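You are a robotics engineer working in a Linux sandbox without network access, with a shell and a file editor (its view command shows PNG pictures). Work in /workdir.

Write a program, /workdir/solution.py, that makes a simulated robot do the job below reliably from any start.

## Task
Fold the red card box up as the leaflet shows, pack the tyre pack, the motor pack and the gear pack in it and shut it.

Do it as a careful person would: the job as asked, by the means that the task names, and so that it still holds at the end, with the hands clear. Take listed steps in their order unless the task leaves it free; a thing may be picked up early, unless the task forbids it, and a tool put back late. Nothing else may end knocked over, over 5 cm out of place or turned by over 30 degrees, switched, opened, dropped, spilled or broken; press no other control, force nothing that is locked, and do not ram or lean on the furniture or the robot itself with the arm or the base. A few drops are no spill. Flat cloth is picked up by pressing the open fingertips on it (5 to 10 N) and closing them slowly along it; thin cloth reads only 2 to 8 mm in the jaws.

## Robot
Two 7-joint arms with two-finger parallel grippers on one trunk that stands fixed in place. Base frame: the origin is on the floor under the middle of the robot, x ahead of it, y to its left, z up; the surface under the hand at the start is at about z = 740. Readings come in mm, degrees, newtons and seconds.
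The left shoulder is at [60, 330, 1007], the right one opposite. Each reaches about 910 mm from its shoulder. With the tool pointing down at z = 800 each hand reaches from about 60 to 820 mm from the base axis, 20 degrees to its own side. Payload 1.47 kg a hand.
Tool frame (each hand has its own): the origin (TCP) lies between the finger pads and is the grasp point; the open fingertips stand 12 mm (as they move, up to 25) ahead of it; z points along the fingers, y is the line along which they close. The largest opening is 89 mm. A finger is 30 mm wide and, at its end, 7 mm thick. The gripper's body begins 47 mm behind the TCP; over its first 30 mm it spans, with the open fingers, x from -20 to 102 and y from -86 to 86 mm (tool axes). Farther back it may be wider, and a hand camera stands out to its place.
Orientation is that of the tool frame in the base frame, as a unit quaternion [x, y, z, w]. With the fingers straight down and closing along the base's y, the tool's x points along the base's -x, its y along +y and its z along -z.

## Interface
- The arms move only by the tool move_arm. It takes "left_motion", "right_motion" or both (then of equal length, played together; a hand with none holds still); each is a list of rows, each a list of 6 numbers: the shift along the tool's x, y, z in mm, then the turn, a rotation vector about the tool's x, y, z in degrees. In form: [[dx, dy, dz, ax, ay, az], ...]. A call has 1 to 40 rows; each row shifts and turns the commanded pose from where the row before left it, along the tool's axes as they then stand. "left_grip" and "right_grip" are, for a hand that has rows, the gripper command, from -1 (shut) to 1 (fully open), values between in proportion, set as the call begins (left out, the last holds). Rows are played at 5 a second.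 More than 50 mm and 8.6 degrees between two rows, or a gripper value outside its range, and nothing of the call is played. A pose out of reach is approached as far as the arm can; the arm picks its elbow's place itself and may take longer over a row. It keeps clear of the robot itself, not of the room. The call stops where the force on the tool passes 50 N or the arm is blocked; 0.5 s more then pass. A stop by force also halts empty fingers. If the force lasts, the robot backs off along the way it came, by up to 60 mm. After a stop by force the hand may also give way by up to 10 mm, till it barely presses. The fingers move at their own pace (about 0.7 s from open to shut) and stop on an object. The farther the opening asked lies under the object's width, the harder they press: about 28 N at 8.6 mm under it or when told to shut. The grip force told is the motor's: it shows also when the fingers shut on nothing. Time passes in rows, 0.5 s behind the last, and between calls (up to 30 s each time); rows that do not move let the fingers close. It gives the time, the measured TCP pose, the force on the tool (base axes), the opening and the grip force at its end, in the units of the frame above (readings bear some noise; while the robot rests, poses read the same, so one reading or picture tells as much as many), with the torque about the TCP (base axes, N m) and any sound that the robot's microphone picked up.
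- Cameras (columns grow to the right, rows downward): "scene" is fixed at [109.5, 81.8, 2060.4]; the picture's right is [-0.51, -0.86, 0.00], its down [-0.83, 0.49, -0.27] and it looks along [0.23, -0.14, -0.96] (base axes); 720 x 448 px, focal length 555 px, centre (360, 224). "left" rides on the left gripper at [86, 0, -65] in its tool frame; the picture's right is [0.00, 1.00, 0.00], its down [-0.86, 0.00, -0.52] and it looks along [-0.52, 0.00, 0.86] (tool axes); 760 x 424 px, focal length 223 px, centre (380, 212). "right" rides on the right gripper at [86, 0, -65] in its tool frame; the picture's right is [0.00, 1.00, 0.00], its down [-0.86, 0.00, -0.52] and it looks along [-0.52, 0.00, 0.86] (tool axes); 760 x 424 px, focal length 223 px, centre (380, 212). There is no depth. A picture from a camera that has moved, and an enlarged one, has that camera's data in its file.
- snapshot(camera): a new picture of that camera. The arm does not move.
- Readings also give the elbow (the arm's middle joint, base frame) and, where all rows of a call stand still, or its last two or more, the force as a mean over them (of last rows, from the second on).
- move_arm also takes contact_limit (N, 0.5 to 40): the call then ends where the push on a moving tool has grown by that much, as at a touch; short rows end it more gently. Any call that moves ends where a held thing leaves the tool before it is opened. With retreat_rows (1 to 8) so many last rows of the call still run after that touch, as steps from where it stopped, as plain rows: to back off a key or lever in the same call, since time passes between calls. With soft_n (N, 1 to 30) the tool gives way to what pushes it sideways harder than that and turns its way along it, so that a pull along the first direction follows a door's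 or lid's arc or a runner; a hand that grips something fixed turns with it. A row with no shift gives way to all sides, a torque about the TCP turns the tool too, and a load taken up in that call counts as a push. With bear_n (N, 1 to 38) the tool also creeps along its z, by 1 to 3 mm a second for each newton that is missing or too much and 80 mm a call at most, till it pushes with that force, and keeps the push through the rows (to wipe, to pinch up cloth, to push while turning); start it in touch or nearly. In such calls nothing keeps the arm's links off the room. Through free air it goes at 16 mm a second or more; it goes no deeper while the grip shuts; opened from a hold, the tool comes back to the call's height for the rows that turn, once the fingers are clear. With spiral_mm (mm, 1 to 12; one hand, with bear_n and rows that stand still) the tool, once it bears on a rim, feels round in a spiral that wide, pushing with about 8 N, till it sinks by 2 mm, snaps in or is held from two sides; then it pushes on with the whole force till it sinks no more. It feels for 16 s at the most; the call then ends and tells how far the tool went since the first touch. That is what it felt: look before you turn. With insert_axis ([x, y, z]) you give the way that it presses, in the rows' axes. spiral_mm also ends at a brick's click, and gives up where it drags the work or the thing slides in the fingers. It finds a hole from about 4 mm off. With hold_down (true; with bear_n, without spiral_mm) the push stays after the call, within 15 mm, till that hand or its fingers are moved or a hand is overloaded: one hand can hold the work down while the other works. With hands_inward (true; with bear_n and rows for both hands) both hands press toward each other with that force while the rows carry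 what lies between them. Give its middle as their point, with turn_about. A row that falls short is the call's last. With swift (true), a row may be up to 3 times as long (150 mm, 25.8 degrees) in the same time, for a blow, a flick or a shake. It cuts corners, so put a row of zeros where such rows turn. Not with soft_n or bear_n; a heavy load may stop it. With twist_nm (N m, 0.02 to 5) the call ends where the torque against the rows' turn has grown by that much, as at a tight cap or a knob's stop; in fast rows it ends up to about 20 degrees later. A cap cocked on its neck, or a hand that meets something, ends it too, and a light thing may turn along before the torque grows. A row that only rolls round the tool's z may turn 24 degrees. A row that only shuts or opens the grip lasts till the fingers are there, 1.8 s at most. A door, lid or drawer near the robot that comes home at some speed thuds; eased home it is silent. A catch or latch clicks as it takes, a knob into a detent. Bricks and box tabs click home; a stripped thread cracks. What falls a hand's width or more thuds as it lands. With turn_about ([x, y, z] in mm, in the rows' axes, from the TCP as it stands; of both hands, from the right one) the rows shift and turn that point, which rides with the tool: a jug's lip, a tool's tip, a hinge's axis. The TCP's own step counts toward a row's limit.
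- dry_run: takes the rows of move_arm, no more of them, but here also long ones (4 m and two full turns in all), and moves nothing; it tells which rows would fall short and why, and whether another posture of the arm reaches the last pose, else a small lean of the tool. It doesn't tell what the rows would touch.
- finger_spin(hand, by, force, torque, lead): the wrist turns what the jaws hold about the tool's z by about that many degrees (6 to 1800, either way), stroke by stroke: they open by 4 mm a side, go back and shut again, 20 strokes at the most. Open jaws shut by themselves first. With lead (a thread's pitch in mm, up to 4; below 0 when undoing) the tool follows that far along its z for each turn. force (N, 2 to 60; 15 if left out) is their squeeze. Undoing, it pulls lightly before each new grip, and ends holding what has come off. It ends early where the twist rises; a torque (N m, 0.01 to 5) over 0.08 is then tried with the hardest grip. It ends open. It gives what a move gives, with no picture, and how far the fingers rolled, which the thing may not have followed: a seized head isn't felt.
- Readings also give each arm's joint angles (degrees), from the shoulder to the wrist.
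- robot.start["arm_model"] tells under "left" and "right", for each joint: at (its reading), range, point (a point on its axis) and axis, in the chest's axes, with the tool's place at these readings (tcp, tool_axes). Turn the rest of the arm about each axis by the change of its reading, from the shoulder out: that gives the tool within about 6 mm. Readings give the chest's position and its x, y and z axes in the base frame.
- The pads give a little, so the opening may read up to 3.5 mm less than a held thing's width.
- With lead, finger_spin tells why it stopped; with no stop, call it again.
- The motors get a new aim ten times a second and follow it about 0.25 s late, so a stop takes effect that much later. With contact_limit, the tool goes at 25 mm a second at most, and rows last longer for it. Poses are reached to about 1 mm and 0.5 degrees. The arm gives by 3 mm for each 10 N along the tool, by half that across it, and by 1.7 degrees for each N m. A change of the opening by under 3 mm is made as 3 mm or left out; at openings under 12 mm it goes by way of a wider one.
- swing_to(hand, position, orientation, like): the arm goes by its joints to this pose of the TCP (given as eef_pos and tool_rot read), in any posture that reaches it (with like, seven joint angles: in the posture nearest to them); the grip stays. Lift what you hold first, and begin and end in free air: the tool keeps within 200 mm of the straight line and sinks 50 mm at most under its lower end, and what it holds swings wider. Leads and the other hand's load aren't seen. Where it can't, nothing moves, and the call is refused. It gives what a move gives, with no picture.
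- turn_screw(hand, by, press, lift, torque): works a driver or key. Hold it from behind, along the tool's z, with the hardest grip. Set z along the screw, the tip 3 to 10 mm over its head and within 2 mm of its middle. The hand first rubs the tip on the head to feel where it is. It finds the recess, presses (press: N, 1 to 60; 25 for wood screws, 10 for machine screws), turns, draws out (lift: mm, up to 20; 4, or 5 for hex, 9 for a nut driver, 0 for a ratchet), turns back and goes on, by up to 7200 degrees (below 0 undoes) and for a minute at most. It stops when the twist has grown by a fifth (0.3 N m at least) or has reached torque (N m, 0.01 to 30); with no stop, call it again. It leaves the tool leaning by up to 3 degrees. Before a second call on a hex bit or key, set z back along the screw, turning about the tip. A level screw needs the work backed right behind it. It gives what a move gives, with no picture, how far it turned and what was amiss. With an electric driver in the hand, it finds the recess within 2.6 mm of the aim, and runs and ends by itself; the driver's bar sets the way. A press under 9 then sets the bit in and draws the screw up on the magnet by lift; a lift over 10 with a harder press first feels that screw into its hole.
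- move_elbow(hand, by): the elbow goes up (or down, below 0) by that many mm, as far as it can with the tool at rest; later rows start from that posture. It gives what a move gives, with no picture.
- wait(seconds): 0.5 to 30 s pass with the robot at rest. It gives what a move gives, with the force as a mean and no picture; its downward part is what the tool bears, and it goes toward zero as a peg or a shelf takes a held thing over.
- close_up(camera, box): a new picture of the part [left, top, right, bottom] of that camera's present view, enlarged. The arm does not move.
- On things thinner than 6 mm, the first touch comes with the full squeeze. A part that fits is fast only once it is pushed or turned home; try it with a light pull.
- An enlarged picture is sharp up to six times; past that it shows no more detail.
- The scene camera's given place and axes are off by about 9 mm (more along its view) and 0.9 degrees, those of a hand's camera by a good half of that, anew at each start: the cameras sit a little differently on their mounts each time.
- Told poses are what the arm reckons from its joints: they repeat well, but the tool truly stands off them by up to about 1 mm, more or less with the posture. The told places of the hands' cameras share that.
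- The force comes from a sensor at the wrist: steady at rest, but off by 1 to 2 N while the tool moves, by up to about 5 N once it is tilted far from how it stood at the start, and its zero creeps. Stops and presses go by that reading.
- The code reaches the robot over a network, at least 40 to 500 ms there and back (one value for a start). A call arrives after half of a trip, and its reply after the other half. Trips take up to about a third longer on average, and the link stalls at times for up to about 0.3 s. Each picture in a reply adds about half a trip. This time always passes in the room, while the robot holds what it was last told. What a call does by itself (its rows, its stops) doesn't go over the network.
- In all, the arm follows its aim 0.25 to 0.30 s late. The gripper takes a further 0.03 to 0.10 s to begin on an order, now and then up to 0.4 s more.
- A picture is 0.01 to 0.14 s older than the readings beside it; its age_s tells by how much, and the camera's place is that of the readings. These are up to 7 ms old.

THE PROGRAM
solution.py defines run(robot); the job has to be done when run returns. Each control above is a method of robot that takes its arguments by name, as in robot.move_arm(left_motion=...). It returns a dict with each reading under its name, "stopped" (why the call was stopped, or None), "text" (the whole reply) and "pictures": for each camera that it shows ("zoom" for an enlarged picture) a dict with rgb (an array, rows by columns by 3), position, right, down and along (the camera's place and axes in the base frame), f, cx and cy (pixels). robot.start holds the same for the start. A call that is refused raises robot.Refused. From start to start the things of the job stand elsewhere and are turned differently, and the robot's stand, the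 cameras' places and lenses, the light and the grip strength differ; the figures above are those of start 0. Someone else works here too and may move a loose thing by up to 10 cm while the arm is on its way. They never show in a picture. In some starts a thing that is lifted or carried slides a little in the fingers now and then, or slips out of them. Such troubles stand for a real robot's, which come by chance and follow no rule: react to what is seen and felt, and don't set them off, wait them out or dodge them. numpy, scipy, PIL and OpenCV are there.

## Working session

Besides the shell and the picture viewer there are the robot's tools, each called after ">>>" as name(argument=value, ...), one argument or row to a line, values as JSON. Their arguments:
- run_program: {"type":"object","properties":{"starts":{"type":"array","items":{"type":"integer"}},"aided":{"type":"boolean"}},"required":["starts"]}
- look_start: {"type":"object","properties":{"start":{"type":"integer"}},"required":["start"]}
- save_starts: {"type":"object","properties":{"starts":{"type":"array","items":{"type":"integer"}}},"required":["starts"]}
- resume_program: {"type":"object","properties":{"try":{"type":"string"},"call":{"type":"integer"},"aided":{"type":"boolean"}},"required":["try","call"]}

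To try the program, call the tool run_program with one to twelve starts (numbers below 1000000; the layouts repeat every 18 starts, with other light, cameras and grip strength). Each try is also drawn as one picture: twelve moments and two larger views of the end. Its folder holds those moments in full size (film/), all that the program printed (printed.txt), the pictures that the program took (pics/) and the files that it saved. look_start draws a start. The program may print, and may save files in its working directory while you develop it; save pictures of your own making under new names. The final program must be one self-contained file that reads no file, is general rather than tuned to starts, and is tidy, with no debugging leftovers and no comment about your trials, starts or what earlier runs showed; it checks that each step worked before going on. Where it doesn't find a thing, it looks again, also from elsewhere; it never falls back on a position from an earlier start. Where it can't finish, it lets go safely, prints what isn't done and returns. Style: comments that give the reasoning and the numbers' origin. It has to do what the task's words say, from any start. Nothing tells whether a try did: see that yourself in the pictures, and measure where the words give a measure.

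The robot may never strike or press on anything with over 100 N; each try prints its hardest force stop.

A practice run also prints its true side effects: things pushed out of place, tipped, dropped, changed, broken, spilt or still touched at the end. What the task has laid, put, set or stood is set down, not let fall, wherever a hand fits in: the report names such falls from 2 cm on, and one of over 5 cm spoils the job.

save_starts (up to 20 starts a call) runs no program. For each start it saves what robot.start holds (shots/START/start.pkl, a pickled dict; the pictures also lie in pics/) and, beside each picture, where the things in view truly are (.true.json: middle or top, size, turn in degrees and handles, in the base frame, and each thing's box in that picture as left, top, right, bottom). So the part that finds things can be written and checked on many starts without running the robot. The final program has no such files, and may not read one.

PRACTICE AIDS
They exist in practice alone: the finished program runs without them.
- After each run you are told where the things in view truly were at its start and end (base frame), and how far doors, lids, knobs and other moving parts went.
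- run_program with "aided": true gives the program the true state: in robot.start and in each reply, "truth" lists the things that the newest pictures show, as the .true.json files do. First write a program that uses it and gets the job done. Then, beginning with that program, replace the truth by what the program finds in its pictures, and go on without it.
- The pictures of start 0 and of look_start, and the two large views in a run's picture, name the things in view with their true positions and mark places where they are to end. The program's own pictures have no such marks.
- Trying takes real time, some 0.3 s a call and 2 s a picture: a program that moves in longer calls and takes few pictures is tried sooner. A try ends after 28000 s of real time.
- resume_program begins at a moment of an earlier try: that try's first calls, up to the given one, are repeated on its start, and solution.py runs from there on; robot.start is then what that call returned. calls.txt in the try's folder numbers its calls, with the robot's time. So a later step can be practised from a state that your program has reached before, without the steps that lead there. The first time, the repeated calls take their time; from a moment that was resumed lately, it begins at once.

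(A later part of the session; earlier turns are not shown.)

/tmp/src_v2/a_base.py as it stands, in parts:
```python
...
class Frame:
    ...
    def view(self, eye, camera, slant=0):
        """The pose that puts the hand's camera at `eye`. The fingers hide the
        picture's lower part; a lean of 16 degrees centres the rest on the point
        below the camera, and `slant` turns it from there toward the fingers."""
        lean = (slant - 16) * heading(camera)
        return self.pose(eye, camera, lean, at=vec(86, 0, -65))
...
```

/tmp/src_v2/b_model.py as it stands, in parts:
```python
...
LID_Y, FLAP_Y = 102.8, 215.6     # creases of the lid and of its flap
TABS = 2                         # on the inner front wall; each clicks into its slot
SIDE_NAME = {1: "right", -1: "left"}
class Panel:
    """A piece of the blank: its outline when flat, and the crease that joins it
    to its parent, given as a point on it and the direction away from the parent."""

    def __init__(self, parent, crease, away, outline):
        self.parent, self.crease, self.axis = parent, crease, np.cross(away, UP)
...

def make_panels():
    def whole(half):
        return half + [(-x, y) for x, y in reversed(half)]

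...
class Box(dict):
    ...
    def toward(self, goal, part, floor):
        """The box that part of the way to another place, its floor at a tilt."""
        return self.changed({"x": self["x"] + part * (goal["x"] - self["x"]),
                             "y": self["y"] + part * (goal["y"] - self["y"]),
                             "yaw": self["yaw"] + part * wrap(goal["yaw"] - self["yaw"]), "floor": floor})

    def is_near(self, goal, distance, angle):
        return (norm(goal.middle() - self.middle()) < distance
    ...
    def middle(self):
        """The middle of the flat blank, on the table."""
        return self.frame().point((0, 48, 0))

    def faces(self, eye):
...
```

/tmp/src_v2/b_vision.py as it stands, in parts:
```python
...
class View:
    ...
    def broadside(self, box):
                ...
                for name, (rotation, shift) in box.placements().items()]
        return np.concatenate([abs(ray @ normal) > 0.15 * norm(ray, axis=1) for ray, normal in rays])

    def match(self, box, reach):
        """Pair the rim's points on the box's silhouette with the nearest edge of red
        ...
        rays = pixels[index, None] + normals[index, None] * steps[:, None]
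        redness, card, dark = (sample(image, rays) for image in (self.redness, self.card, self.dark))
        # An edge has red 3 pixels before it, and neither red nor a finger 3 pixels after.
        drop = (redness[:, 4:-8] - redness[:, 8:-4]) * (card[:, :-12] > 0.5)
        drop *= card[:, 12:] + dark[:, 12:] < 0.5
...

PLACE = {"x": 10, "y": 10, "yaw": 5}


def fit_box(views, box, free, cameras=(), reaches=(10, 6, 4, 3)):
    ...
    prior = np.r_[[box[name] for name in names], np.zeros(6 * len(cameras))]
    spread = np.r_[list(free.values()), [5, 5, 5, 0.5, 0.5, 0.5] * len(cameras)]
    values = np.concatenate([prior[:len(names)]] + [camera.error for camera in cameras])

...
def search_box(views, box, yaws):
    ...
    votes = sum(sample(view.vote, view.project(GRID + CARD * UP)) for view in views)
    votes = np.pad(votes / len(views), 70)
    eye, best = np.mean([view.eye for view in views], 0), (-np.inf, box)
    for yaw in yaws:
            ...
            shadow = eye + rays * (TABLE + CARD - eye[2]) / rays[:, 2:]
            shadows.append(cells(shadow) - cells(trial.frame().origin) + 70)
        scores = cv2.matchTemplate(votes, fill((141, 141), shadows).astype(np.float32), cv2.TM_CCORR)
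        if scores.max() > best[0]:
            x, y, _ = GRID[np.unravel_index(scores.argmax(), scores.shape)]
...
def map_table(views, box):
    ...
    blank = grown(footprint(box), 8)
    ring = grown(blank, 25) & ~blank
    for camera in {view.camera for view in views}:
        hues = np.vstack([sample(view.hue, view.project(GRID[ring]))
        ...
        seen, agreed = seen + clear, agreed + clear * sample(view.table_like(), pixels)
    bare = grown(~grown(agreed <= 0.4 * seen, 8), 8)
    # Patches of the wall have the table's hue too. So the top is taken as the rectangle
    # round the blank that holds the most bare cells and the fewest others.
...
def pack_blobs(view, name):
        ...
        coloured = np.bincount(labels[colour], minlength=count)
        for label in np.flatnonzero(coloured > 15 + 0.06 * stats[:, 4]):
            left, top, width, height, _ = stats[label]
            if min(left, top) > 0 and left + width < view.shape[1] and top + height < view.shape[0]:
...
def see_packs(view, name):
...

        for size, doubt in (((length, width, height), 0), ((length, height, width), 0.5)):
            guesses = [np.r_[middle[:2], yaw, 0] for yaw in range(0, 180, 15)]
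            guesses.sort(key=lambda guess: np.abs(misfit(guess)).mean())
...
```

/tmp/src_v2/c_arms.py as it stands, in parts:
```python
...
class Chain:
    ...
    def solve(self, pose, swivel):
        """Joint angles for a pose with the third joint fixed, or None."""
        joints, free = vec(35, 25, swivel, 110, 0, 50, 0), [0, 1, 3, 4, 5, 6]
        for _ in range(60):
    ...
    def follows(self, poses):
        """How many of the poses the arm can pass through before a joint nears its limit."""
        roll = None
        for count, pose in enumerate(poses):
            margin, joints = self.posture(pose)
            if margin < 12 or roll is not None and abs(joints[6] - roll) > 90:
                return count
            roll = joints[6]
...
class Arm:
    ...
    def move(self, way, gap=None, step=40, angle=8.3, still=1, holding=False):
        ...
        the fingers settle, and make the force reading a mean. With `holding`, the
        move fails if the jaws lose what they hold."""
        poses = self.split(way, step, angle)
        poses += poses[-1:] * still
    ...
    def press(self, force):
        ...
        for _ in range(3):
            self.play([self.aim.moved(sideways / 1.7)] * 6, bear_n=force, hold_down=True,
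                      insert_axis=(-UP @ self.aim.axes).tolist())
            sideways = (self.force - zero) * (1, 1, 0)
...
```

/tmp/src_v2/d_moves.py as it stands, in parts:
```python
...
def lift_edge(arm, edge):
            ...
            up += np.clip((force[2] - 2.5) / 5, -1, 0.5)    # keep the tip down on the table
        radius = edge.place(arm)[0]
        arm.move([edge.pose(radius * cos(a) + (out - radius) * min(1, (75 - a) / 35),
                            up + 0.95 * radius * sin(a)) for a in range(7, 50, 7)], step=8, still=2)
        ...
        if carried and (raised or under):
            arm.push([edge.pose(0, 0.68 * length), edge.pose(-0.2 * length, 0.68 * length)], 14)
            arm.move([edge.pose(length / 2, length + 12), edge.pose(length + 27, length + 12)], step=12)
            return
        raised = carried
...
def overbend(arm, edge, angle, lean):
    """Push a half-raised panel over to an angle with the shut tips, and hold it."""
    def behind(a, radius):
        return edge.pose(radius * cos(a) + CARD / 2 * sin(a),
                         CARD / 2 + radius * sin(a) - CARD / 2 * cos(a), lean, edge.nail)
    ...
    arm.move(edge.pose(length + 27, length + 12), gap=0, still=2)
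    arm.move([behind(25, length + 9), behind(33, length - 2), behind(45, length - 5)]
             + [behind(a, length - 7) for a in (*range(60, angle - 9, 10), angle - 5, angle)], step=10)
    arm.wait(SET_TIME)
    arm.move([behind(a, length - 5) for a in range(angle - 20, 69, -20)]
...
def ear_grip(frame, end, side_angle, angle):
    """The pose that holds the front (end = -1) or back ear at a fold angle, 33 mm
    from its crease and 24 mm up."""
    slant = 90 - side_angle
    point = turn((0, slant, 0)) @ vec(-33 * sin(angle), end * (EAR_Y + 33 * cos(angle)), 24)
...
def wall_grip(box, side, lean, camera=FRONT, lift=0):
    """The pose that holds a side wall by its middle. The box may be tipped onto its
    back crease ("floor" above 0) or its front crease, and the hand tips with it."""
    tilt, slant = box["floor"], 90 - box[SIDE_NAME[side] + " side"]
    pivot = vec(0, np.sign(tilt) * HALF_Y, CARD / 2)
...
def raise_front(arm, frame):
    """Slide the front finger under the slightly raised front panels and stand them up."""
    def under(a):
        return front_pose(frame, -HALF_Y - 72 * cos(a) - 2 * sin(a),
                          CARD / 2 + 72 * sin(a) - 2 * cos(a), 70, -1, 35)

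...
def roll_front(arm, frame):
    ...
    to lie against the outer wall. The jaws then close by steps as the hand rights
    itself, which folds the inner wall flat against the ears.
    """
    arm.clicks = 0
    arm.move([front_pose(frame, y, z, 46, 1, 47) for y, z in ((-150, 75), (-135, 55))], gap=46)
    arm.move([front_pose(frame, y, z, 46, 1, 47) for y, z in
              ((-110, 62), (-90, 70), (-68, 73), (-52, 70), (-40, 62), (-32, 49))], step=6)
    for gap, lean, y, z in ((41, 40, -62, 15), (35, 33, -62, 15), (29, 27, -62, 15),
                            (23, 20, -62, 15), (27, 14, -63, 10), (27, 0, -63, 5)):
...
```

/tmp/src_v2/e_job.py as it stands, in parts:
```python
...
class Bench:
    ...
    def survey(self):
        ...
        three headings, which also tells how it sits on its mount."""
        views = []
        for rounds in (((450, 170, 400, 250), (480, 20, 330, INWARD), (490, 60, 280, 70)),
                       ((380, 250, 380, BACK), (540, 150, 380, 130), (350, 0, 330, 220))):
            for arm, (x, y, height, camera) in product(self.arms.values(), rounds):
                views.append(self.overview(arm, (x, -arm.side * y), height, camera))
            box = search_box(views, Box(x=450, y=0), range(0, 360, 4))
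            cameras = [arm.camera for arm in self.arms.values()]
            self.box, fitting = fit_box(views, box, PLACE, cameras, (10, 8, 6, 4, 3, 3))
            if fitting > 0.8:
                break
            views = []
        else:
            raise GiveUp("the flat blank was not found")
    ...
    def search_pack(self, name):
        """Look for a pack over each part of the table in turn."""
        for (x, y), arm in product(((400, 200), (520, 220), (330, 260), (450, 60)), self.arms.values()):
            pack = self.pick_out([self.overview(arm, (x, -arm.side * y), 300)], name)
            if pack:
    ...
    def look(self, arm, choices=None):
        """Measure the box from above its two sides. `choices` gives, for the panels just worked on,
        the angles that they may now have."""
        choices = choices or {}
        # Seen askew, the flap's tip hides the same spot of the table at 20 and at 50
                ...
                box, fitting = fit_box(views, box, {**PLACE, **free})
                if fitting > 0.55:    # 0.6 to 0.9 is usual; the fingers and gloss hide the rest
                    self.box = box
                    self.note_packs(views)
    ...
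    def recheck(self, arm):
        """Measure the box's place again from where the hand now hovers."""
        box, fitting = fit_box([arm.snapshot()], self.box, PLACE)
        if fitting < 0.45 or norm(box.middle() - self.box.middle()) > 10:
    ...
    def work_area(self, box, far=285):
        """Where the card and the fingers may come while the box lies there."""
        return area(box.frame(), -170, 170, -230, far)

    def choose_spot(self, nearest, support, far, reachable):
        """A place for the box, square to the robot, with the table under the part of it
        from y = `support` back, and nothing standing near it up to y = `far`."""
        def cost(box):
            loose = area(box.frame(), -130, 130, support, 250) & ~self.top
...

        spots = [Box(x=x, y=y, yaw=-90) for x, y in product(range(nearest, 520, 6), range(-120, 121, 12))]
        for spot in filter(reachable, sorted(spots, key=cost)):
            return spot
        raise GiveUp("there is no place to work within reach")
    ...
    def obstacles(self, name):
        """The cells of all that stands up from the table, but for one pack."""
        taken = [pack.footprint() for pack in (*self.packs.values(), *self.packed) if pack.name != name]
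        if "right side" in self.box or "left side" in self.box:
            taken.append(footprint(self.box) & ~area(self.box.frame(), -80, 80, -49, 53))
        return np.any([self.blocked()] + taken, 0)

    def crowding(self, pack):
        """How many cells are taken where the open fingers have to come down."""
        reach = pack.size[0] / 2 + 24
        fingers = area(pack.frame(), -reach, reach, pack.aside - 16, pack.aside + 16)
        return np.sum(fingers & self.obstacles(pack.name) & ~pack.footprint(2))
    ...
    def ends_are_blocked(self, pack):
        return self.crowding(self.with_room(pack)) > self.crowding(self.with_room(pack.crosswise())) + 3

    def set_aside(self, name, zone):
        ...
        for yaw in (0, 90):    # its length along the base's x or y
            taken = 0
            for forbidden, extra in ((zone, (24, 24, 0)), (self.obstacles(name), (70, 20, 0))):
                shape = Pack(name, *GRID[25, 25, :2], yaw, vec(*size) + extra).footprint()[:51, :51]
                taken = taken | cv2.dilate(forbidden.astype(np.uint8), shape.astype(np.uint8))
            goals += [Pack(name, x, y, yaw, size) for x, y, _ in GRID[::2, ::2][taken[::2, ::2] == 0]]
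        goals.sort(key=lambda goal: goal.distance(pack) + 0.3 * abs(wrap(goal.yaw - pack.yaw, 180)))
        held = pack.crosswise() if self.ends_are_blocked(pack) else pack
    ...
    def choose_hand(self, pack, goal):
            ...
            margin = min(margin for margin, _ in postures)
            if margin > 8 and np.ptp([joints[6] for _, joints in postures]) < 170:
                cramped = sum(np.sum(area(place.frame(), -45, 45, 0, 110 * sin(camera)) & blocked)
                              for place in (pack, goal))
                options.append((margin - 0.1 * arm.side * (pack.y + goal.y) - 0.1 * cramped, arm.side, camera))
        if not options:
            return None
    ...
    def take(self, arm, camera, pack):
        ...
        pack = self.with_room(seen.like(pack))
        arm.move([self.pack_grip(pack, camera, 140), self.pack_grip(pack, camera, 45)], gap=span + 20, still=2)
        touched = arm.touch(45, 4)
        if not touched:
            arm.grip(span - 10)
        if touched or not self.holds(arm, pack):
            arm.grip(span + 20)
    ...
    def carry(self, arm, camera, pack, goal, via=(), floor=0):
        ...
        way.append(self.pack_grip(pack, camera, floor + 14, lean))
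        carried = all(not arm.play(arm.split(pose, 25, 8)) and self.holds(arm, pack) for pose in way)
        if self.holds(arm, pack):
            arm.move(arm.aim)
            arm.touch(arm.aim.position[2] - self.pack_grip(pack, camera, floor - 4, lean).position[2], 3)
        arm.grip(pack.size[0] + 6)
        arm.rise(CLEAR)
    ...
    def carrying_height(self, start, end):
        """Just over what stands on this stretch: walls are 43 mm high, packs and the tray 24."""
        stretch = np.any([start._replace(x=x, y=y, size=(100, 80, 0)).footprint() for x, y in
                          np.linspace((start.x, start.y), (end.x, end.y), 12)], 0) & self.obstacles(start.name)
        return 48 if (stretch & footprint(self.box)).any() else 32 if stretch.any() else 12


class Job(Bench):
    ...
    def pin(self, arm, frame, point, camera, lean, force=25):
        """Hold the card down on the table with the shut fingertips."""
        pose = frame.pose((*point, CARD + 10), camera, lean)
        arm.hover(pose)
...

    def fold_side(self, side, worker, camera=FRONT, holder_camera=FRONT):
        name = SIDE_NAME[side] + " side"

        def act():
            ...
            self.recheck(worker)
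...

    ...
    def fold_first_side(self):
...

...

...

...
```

```bash
cd /workdir; cat > /tmp/ed1.py <<'E'
def edit(path, pairs):
    s = open(path).read()
    for old, new in pairs:
        assert s.count(old) == 1, (path, s.count(old), old)
        s = s.replace(old, new)
    open(path, 'w').write(s)

edit('src/a_base.py', [
('''        """The pose that puts the hand's camera at `eye`. The fingers hide the
        picture's lower part; a lean of 16 degrees centres the rest on the point
        below the camera, and `slant` turns it from there toward the fingers."""
''','''        """The pose that puts the hand's camera, told to ride at (86, 0, -65), at `eye`.
        The fingers hide the picture's lower part; a lean of 16 degrees centres the rest
        on the point below the camera, and `slant` turns it from there toward the fingers."""
'''),
])

edit('src/b_model.py', [
('''        return self.changed({"x": self["x"] + part * (goal["x"] - self["x"]),
                             "y": self["y"] + part * (goal["y"] - self["y"]),
                             "yaw": self["yaw"] + part * wrap(goal["yaw"] - self["yaw"]), "floor": floor})
''','''        return self.changed({"x": self["x"] + part * (goal["x"] - self["x"]),
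                             "y": self["y"] + part * (goal["y"] - self["y"]),
                             "yaw": self["yaw"] + part * wrap(goal["yaw"] - self["yaw"]),
                             "floor": floor})
'''),
('''        """The middle of the flat blank, on the table."""
        return self.frame().point((0, 48, 0))
''','''        """The middle of the flat blank, on the table."""
        return self.frame().point((0, MIDDLE_Y, 0))
'''),
('''TABS = 2 ''','''MIDDLE_Y = 48                    # the flat blank reaches from y = -151 to 248
TABS = 2 '''),
('''    to its parent, given as a point on it and the direction away from the parent."""
''','''    to its parent, given as a point on it and the direction away from the parent.
    `rim` holds points every 4 mm along the outline, for matching it with pictures."""
'''),
('''def make_panels():
''','''def make_panels():
    """All panels by name, each after its parent. The blank is symmetric in x."""
'''),
])

edit('src/b_vision.py', [
('''        return np.concatenate([abs(ray @ normal) > 0.15 * norm(ray, axis=1) for ray, normal in rays])
''','''        return np.concatenate([abs(ray @ normal) > 0.15 * norm(ray, axis=1)
                               for ray, normal in rays])
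'''),
('''        redness, card, dark = (sample(image, rays) for image in (self.redness, self.card, self.dark))
''','''        redness, card, dark = (sample(image, rays)
                               for image in (self.redness, self.card, self.dark))
'''),
('''        scores = cv2.matchTemplate(votes, fill((141, 141), shadows).astype(np.float32), cv2.TM_CCORR)
''','''        template = fill((2 * span + 1,) * 2, shadows).astype(np.float32)
        scores = cv2.matchTemplate(votes, template, cv2.TM_CCORR)
'''),
('''    votes = np.pad(votes / len(views), 70)
''','''    span = 70    # cells; no corner of the blank is over 280 mm from its origin
    votes = np.pad(votes / len(views), span)
'''),
('''cells(trial.frame().origin) + 70)''','''cells(trial.frame().origin) + span)'''),
('''PLACE = {"x": 10, "y": 10, "yaw": 5}
''','''PLACE = {"x": 10, "y": 10, "yaw": 5}    # how far a step may shift the box unnoticed
'''),
('''    spread = np.r_[list(free.values()), [5, 5, 5, 0.5, 0.5, 0.5] * len(cameras)]
''','''    # A hand's camera is told to be off by about 5 mm and 0.5 degrees.
    spread = np.r_[list(free.values()), [5, 5, 5, 0.5, 0.5, 0.5] * len(cameras)]
'''),
('''    ring = grown(blank, 25) & ~blank
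''','''    ring = grown(blank, 25) & ~blank    # mostly bare table, so it gives the table's hue
'''),
('''    bare = grown(~grown(agreed <= 0.4 * seen, 8), 8)
''','''    # Gloss spoils a cell in some views only; specks under 16 mm wide do not count as bare.
    bare = grown(~grown(agreed <= 0.4 * seen, 8), 8)
'''),
('''        for label in np.flatnonzero(coloured > 15 + 0.06 * stats[:, 4]):
''','''        # The label covers much of a pack, so a small share of colour has to do.
        for label in np.flatnonzero(coloured > 15 + 0.06 * stats[:, 4]):
'''),
('''        for size, doubt in (((length, width, height), 0), ((length, height, width), 0.5)):
''','''        # Lying on its side is the rarer case, so that shape has to fit 0.5 mm better.
        for size, doubt in (((length, width, height), 0), ((length, height, width), 0.5)):
'''),
])

edit('src/c_arms.py', [
('''        """Joint angles for a pose with the third joint fixed, or None."""
''','''        """Joint angles for a pose with the third joint fixed, or None. Damped Newton
        steps from an elbow-up posture; a turn of one radian counts as 200 mm."""
'''),
('''        """How many of the poses the arm can pass through before a joint nears its limit."""
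''','''        """How many of the poses the arm can pass through before a joint nears its limit,
        or the wrist would have to unwind by a full turn."""
'''),
('''            if margin < 12 or roll is not None and abs(joints[6] - roll) > 90:
''','''            if margin < 12 or (roll is not None and abs(joints[6] - roll) > 90):
'''),
('''        move fails if the jaws lose what they hold."""
''','''        move fails if the jaws lose what they hold. Rows stay under the robot's limits
        of 50 mm and 8.6 degrees, and calls under its 40 rows."""
'''),
('''            self.play([self.aim.moved(sideways / 1.7)] * 6, bear_n=force, hold_down=True,
''','''            # 1.7 N/mm is a little over the stiffness, so the shift does not overshoot.
            self.play([self.aim.moved(sideways / 1.7)] * 6, bear_n=force, hold_down=True,
'''),
])

edit('src/d_moves.py', [
('''            arm.push([edge.pose(0, 0.68 * length), edge.pose(-0.2 * length, 0.68 * length)], 14)
            arm.move([edge.pose(length / 2, length + 12), edge.pose(length + 27, length + 12)], step=12)
''','''            # On to 6 or 8 mm past the crease, which bends the panel a little over square.
            arm.push([edge.pose(0, 0.68 * length), edge.pose(-0.2 * length, 0.68 * length)], 14)
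            arm.move([edge.pose(length / 2, length + 12), edge.pose(length + 27, length + 12)],
                     step=12)
'''),
('''        radius = edge.place(arm)[0]
''','''        # Up along the edge's own arc; the push eases as the panel's spring takes over.
        radius = edge.place(arm)[0]
'''),
('''    """Push a half-raised panel over to an angle with the shut tips, and hold it."""
''','''    """Push a half-raised panel over to an angle with the shut tips, and hold it.
    They come from outside its edge, bear 7 mm inside it, and ease it back at the end."""
'''),
('''    arm.move([behind(25, length + 9), behind(33, length - 2), behind(45, length - 5)]
             + [behind(a, length - 7) for a in (*range(60, angle - 9, 10), angle - 5, angle)], step=10)
''','''    approach = [behind(25, length + 9), behind(33, length - 2), behind(45, length - 5)]
    sweep = [behind(a, length - 7) for a in (*range(60, angle - 9, 10), angle - 5, angle)]
    arm.move(approach + sweep, step=10)
'''),
('''    """The pose that holds the front (end = -1) or back ear at a fold angle, 33 mm
    from its crease and 24 mm up."""
''','''    """The pose that holds the front (end = -1) or back ear at a fold angle, 33 mm from
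    its crease and 24 mm up: there the 30 mm wide fingers clear the side wall."""
'''),
('''    """The pose that holds a side wall by its middle. The box may be tipped onto its
    back crease ("floor" above 0) or its front crease, and the hand tips with it."""
''','''    """The pose that holds a side wall by its middle, the tips 17 mm over the floor. The box
    may be tipped onto its back crease ("floor" above 0) or its front crease, and the hand
    tips with it."""
'''),
('''    """Slide the front finger under the slightly raised front panels and stand them up."""
''','''    """Slide the front finger under the slightly raised front panels and stand them up.
    It bears 72 mm out along their 89 mm, so that all three creases give; the jaws are wide
    and the hand leans, which keeps the rear finger above the card."""
'''),
('''    itself, which folds the inner wall flat against the ears.
    """
''','''    itself, which folds the inner wall flat against the ears. The tip's way is an arc
    round the wall's top, at y = -62 and z = 43; the finished wall is 9 mm thick.
    """
'''),
('''    arm.move([front_pose(frame, y, z, 46, 1, 47) for y, z in
''','''    arm.move([front_pose(frame, y, z, 46, 1, 47) for y, z in
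'''),
('''    for gap, lean, y, z in ((41, 40, -62, 15),''','''    # The last two steps open a little and slide down, to press next to the tabs.
    for gap, lean, y, z in ((41, 40, -62, 15),'''),
])
E
python3 /tmp/ed1.py && echo ok
```

```text
ok
```

```bash
cd /workdir; cat > /tmp/ed2.py <<'E'
exec(open('/tmp/ed1.py').read().split("edit('src/a_base.py'")[0])
edit('src/e_job.py', [
('''        views = []
        for rounds in (((450, 170, 400, 250), (480, 20, 330, INWARD), (490, 60, 280, 70)),
                       ((380, 250, 380, BACK), (540, 150, 380, 130), (350, 0, 330, 220))):
            for arm, (x, y, height, camera) in product(self.arms.values(), rounds):
                views.append(self.overview(arm, (x, -arm.side * y), height, camera))
''','''        # Each view: x, y toward the arm's own side, height, heading. One round takes in
        # all that the arms can reach; the second is for when the first shows too little.
        for spots in (((450, 170, 400, 250), (480, 20, 330, INWARD), (490, 60, 280, 70)),
                      ((380, 250, 380, BACK), (540, 150, 380, 130), (350, 0, 330, 220))):
            views = [self.overview(arm, (x, -arm.side * y), height, camera)
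                     for arm, (x, y, height, camera) in product(self.arms.values(), spots)]
'''),
('''            if fitting > 0.8:
                break
            views = []
''','''            if fitting > 0.8:    # a flat blank shows nearly all of its outline
                break
'''),
('''        for (x, y), arm in product(((400, 200), (520, 220), (330, 260), (450, 60)), self.arms.values()):
''','''        spots = ((400, 200), (520, 220), (330, 260), (450, 60))
        for (x, y), arm in product(spots, self.arms.values()):
'''),
('''        """Measure the box from above its two sides. `choices` gives, for the panels just worked on,
        the angles that they may now have."""
''','''        """Measure the box from above its two sides; if it does not fit, look with the other
        hand and from other heights. `choices` gives, for the panels just worked on, the
        angles that they may now have."""
'''),
('''                if fitting > 0.55:    # 0.6 to 0.9 is usual; the fingers and gloss hide the rest
''','''                if fitting > 0.55:    # gloss and the brown cut edges take up to 0.4 of it
'''),
('''        """Measure the box's place again from where the hand now hovers."""
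''','''        """Measure the box's place again from where the hand now hovers: it may have been
        moved, and the other hand may hide up to half of it."""
'''),
('''        """Where the card and the fingers may come while the box lies there."""
''','''        """Where the card and the fingers may come while the box lies there: some 40 mm round
        the blank, and 80 mm at the front, where the hand leans."""
'''),
('''        spots = [Box(x=x, y=y, yaw=-90) for x, y in product(range(nearest, 520, 6), range(-120, 121, 12))]
''','''        spots = [Box(x=x, y=y, yaw=-90)
                 for x, y in product(range(nearest, 520, 6), range(-120, 121, 12))]
'''),
('''        from y = `support` back, and nothing standing near it up to y = `far`."""
''','''        from y = `support` back, and nothing standing near it up to y = `far`. Both hands
        have the most room around x = 380."""
'''),
('''        taken = [pack.footprint() for pack in (*self.packs.values(), *self.packed) if pack.name != name]
        if "right side" in self.box or "left side" in self.box:
''','''        taken = [pack.footprint() for pack in (*self.packs.values(), *self.packed)
                 if pack.name != name]
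        if "right side" in self.box or "left side" in self.box:    # all but the floor inside
'''),
('''        reach = pack.size[0] / 2 + 24
''','''        reach = pack.size[0] / 2 + 24    # 10 mm of play, and the finger's thickness
'''),
('''        return self.crowding(self.with_room(pack)) > self.crowding(self.with_room(pack.crosswise())) + 3
''','''        """Whether the fingers have clearly more room at the pack's long sides."""
        ends, sides = (self.crowding(self.with_room(held)) for held in (pack, pack.crosswise()))
        return ends > sides + 3
'''),
('''            taken = 0
            for forbidden''','''            taken = 0    # it keeps 12 mm off the zone, and leaves 35 mm for a finger at each end
            for forbidden'''),
('''            goals += [Pack(name, x, y, yaw, size) for x, y, _ in GRID[::2, ::2][taken[::2, ::2] == 0]]
''','''            free = GRID[::2, ::2][taken[::2, ::2] == 0]
            goals += [Pack(name, x, y, yaw, size) for x, y, _ in free]
'''),
('''            if margin > 8 and np.ptp([joints[6] for _, joints in postures]) < 170:
''','''            # The wrist has to get there by the short way round.
            if margin > 8 and np.ptp([joints[6] for _, joints in postures]) < 170:
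'''),
('''                options.append((margin - 0.1 * arm.side * (pack.y + goal.y) - 0.1 * cramped, arm.side, camera))
''','''                merit = margin - 0.1 * arm.side * (pack.y + goal.y) - 0.1 * cramped
                options.append((merit, arm.side, camera))
'''),
('''        arm.move([self.pack_grip(pack, camera, 140), self.pack_grip(pack, camera, 45)], gap=span + 20, still=2)
        touched = arm.touch(45, 4)
        if not touched:
            arm.grip(span - 10)
''','''        arm.move([self.pack_grip(pack, camera, height) for height in (140, 45)],
                 gap=span + 20, still=2)
        touched = arm.touch(45, 4)    # by feel, in case it has been moved since the look
        if not touched:
            arm.grip(span - 10)       # the full squeeze comes at 8.6 mm under its length
'''),
('''        carried = all(not arm.play(arm.split(pose, 25, 8)) and self.holds(arm, pack) for pose in way)
''','''        carried = all(not arm.play(arm.split(pose, 25, 8)) and self.holds(arm, pack)
                      for pose in way)
'''),
('''            arm.touch(arm.aim.position[2] - self.pack_grip(pack, camera, floor - 4, lean).position[2], 3)
''','''            lowest = self.pack_grip(pack, camera, floor - 4, lean)
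            arm.touch(arm.aim.position[2] - lowest.position[2], 3)
'''),
('''        """Just over what stands on this stretch: walls are 43 mm high, packs and the tray 24."""
        stretch = np.any([start._replace(x=x, y=y, size=(100, 80, 0)).footprint() for x, y in
                          np.linspace((start.x, start.y), (end.x, end.y), 12)], 0) & self.obstacles(start.name)
''','''        """Just over what stands on this stretch: walls are 43 mm high, packs and the tray 24."""
        way = np.linspace((start.x, start.y), (end.x, end.y), 12)
        swept = [start._replace(x=x, y=y, size=(100, 80, 0)).footprint() for x, y in way]
        stretch = np.any(swept, 0) & self.obstacles(start.name)
'''),
('''        """Hold the card down on the table with the shut fingertips."""
''','''        """Hold the card down on the table with the shut fingertips, the wrist leaning out of
        the other hand's way. The force is about twice the push that the friction must bear."""
'''),
('''    def fold_side(self, side, worker, camera=FRONT, holder_camera=FRONT):
''','''    def fold_side(self, side, worker, camera=FRONT, holder_camera=FRONT):
        """Held at 150 degrees it springs back to square; the arm yields by 7 more."""
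'''),
('''            self.pin(self.arms[-worker.side], self.box.frame(side), (-30, 0), holder_camera, (-25, 0), 30)
''','''            holder = self.arms[-worker.side]
            self.pin(holder, self.box.frame(side), (-30, 0), holder_camera, (-25, 0), 30)
'''),
('''            if self.box[name] < 42:
                lift_edge(worker, edge)
''','''            if self.box[name] < 42:    # too low for the shut tips to get behind it
                lift_edge(worker, edge)
'''),
('''        for side, worker, camera, other in product(SIDE_NAME, self.arms.values(), *[(FRONT, BACK)] * 2):
''','''        headings = (FRONT, BACK)
        for side, worker, camera, other in product(SIDE_NAME, self.arms.values(), headings, headings):
'''),
('''                x, y, _ = middle - 48 * heading(yaw + 90) - bend * abs(sin(180 * part)) ** 0.5 * X
''','''                middle -= bend * abs(sin(180 * part)) ** 0.5 * X
                x, y, _ = middle - MIDDLE_Y * heading(yaw + 90)
'''),
('''        it must to keep the card off whatever stands on the table."""
''','''        it must to keep the card off whatever stands on the table; and the cells it sweeps."""
'''),
('''    def take_wall(self, arm, side, lean, camera=FRONT):
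''','''    def take_wall(self, arm, side, lean, camera=FRONT):
        """Take the box by a raised side wall."""
'''),
('''        """Take the ear between the pads and twist it round its crease."""
''','''        """Take the ear between the pads and twist it round its crease, to 145 degrees,
        from which it springs back to square."""
'''),
('''        locked, sprung_back = {"front": 89, "top": 80, "inner": 99}, {"front": 52, "top": 55, "inner": 27}
''','''        """Stand the front wall up and lock its inner half over the ears."""
        # The three panels' angles with the tabs in their slots, and once they have been raised.
        locked = {"front": 89, "top": 80, "inner": 99}
        sprung_back = {"front": 52, "top": 55, "inner": 27}
'''),
('''            self.right.move([wall_grip(state, 1, -35, lift=1) for state in rising], step=15, angle=6, holding=True)
''','''            self.right.move([wall_grip(state, 1, -35, lift=1) for state in rising],
                            step=15, angle=6, holding=True)
'''),
('''        self.attempt("folding the back wall", self.right, act, self.TIPPED, lambda: self.box["floor"] > 30)
''','''        self.attempt("folding the back wall", self.right, act, self.TIPPED,
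                     lambda: self.box["floor"] > 30)
'''),
('''    def stand_up(self):
''','''    def stand_up(self):
        """Tip the box back onto its floor; the lid then leans back by about 50 degrees."""
'''),
('''            self.right.move([wall_grip(state, 1, -30, lift=min(1, state["floor"])) for state in states],
                            step=15, holding=True)
''','''            poses = [wall_grip(state, 1, -30, lift=min(1, state["floor"])) for state in states]
            self.right.move(poses, step=15, holding=True)
'''),
('''        self.attempt("standing the box on its floor", self.right, act, self.TIPPED, lambda: self.box["floor"] < 5)
''','''        self.attempt("standing the box on its floor", self.right, act, self.TIPPED,
                     lambda: self.box["floor"] < 5)
'''),
('''        """To a little over square, so that the wing passes inside the side wall."""
''','''        """From 160 degrees the wing springs back to 95, so that it passes inside the side wall."""
'''),
('''        via = frame.point([(np.sign(across) * x, 2, 0) for x in (np.clip(abs(across), 200, 215), 145)])
''','''        stops = (np.clip(abs(across), 200, 215), 145)
        via = frame.point([(np.sign(across) * x, 2, 0) for x in stops])
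'''),
('''    def pack(self, name):
''','''    def pack(self, name):
        """Put a pack in, and again from wherever it is found if it was moved or has slipped."""
'''),
('''            if all(self.is_packed(view, name) for view in views) and not self.packs[name].is_too_tall():
''','''            inside = all(self.is_packed(view, name) for view in views)
            if inside and not self.packs[name].is_too_tall():
'''),
('''        if back + lid > 145:    # over already
''','''        if back + lid > 145:    # over already; the tuck begins at 90 + 58 degrees
'''),
('''        self.left.move([self.left.aim.moved(frame.axes @ vec(0, 30, 80)), fence(95, 110), fence(85, 38)], gap=70)
''','''        off_lid = self.left.aim.moved(frame.axes @ vec(0, 30, 80))
        self.left.move([off_lid, fence(95, 110), fence(85, 38)], gap=70)
'''),
('''            give += 0.7 * (on_flap(lid, flap).position - arm.pose.position)    # the arm yields to 4 or 5 N
''','''            # The arm yields to the springs' 4 or 5 N; most of that is made up for.
            give += 0.7 * (on_flap(lid, flap).position - arm.pose.position)
'''),
('''            if all(goes_freely(on_flap(lid, flap - less)) for lid, less in ((72, 0), (75, 0), (77, 3))):
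''','''            if all(goes_freely(on_flap(*state)) for state in ((72, flap), (75, flap), (77, flap - 3))):
'''),
('''        arm.move([on_lid(lid, lean) for lid, lean in ((83, 13),''','''        # Pressed home and held, which takes the spring out of the lid's crease.
        arm.move([on_lid(lid, lean) for lid, lean in ((83, 13),'''),
('''    def shut_lid(self):
        def act():
            if self.box["lid"] < 50:    # farther over, it covers the walls by which the box is moved
''','''    def shut_lid(self):
        """The lid counts as shut when, with the hands off, it lies level within 7 degrees."""
        def act():
            if self.box["lid"] < 50:    # farther over, it covers the walls by which it is moved
'''),
('''    def prepare(self):
        self.survey()
''','''    def prepare(self):
        """Look round, choose the box's places and move the packs off them."""
        def reaches_lid(box):
            return self.left.margin(self.behind_lid(box, 35, 0).moved(vec(30, 0, 90))) > 10

        def reaches_flap(box):
            return self.right.margin(self.flap_edge(box).pose(60, CLEAR)) > 15

        self.survey()
'''),
('''        self.last_spot = self.choose_spot(
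            356, -100, 268, lambda box: self.left.margin(self.behind_lid(box, 35, 0).moved(vec(30, 0, 90))) > 10)
        self.lid_spot = self.choose_spot(
            310, -50, 320, lambda box: self.right.margin(self.flap_edge(box).pose(60, CLEAR)) > 15)
''','''        self.last_spot = self.choose_spot(356, -100, 268, reaches_lid)
        # On its lid the box may overhang at the front, but the hand needs room behind the flap.
        self.lid_spot = self.choose_spot(310, -50, 320, reaches_flap)
'''),
('''def run(robot):
''','''def run(robot):
    """Do the steps; whether or not they all succeed, let go and park both hands."""
'''),
])
E
python3 /tmp/ed2.py && ./mk.sh && awk 'length>100{print FILENAME":"FNR": "$0}' src/*.py; python3 -m pyflakes solution.py 2>&1 | head; wc -l solution.py; grep -n -i "start [0-9]\|trial\|earlier\|run [0-9]\|debug\|truth\|open(" solution.py
```

```text
src/e_job.py:350:         for side, worker, camera, other in product(SIDE_NAME, self.arms.values(), headings, headings):
src/e_job.py:699:             if all(goes_freely(on_flap(*state)) for state in ((72, flap), (75, flap), (77, flap - 3))):
python3.13: No module named pyflakes
1749 solution.py
379:        trial = apply(values)
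380:        return np.concatenate([np.sum((view.rim(trial)[index] - edges) * normals, 1)
417:        trial, shadows = box.changed({"yaw": yaw}), []
418:        for name, (rotation, shift) in trial.placements().items():
421:            shadows.append(cells(shadow) - cells(trial.frame().origin) + span)
426:            best = scores.max(), trial.changed({"x": x, "y": y})
433:               key=lambda trial: sum(np.sum(view.vote * view.silhouette(trial)) for view in views))
```

```bash
cd /workdir; cat > /tmp/ed3.py <<'E'
exec(open('/tmp/ed1.py').read().split("edit('src/a_base.py'")[0])
edit('src/e_job.py', [
('''        headings = (FRONT, BACK)
        for side, worker, camera, other in product(SIDE_NAME, self.arms.values(), headings, headings):
''','''        headings = product((FRONT, BACK), repeat=2)
        for side, worker, (camera, other) in product(SIDE_NAME, self.arms.values(), headings):
'''),
('''            if all(goes_freely(on_flap(*state)) for state in ((72, flap), (75, flap), (77, flap - 3))):
''','''            states = ((72, flap), (75, flap), (77, flap - 3))
            if all(goes_freely(on_flap(*state)) for state in states):
'''),
('''            arm.move(arm.aim)
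''','''            arm.play([arm.aim] * 2)    # come to rest, so that the touch is felt
'''),
('''    except (GiveUp, Failed, robot.Refused) as reason:
''','''    except Exception as reason:    # whatever went wrong, the hands have to let go
'''),
])
s=open('src/b_vision.py').read(); import re
s=re.sub(r'\btrial\b','guess',s); open('src/b_vision.py','w').write(s)
E
python3 /tmp/ed3.py && ./mk.sh && awk 'length>100{print FILENAME":"FNR": "$0}' src/*.py; grep -n "guess" src/b_vision.py | head -20; tail -22 solution.py; md5sum solution.py
```

```text
137:        guess = apply(values)
138:        return np.concatenate([np.sum((view.rim(guess)[index] - edges) * normals, 1)
175:        guess, shadows = box.changed({"yaw": yaw}), []
176:        for name, (rotation, shift) in guess.placements().items():
179:            shadows.append(cells(shadow) - cells(guess.frame().origin) + span)
184:            best = scores.max(), guess.changed({"x": x, "y": y})
191:               key=lambda guess: sum(np.sum(view.vote * view.silhouette(guess)) for view in views))
331:            guesses = [np.r_[middle[:2], yaw, 0] for yaw in range(0, 180, 15)]
332:            guesses.sort(key=lambda guess: np.abs(misfit(guess)).mean())
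333:            if np.abs(misfit(guesses[0])).mean() < 9:
334:                fit = min((least_squares(misfit, guess, loss="soft_l1", max_nfev=15)
335:                           for guess in guesses[:3]), key=lambda result: result.cost)
    def fold_sides(self):
        side = self.fold_first_side()
        self.slide_to(self.spot)
        self.fold_side(-side, self.arms[-side])


def run(robot):
    """Do the steps; whether or not they all succeed, let go and park both hands."""
    job = Job(robot)
    steps = list(job.steps())
    try:
        while steps:
            steps[0][1]()
            steps.pop(0)
    except Exception as reason:    # whatever went wrong, the hands have to let go
        print(f"Stopped: {reason}. Not done: {', '.join(name for name, _ in steps)}.")
    for arm in job.arms.values():
        try:
            job.let_go(arm)
            arm.rest()
        except (Failed, robot.Refused) as reason:
            print(f"The {arm.hand} hand could not be parked: {reason}")
e1e0af2560b90263893660be65c55163  solution.py
```

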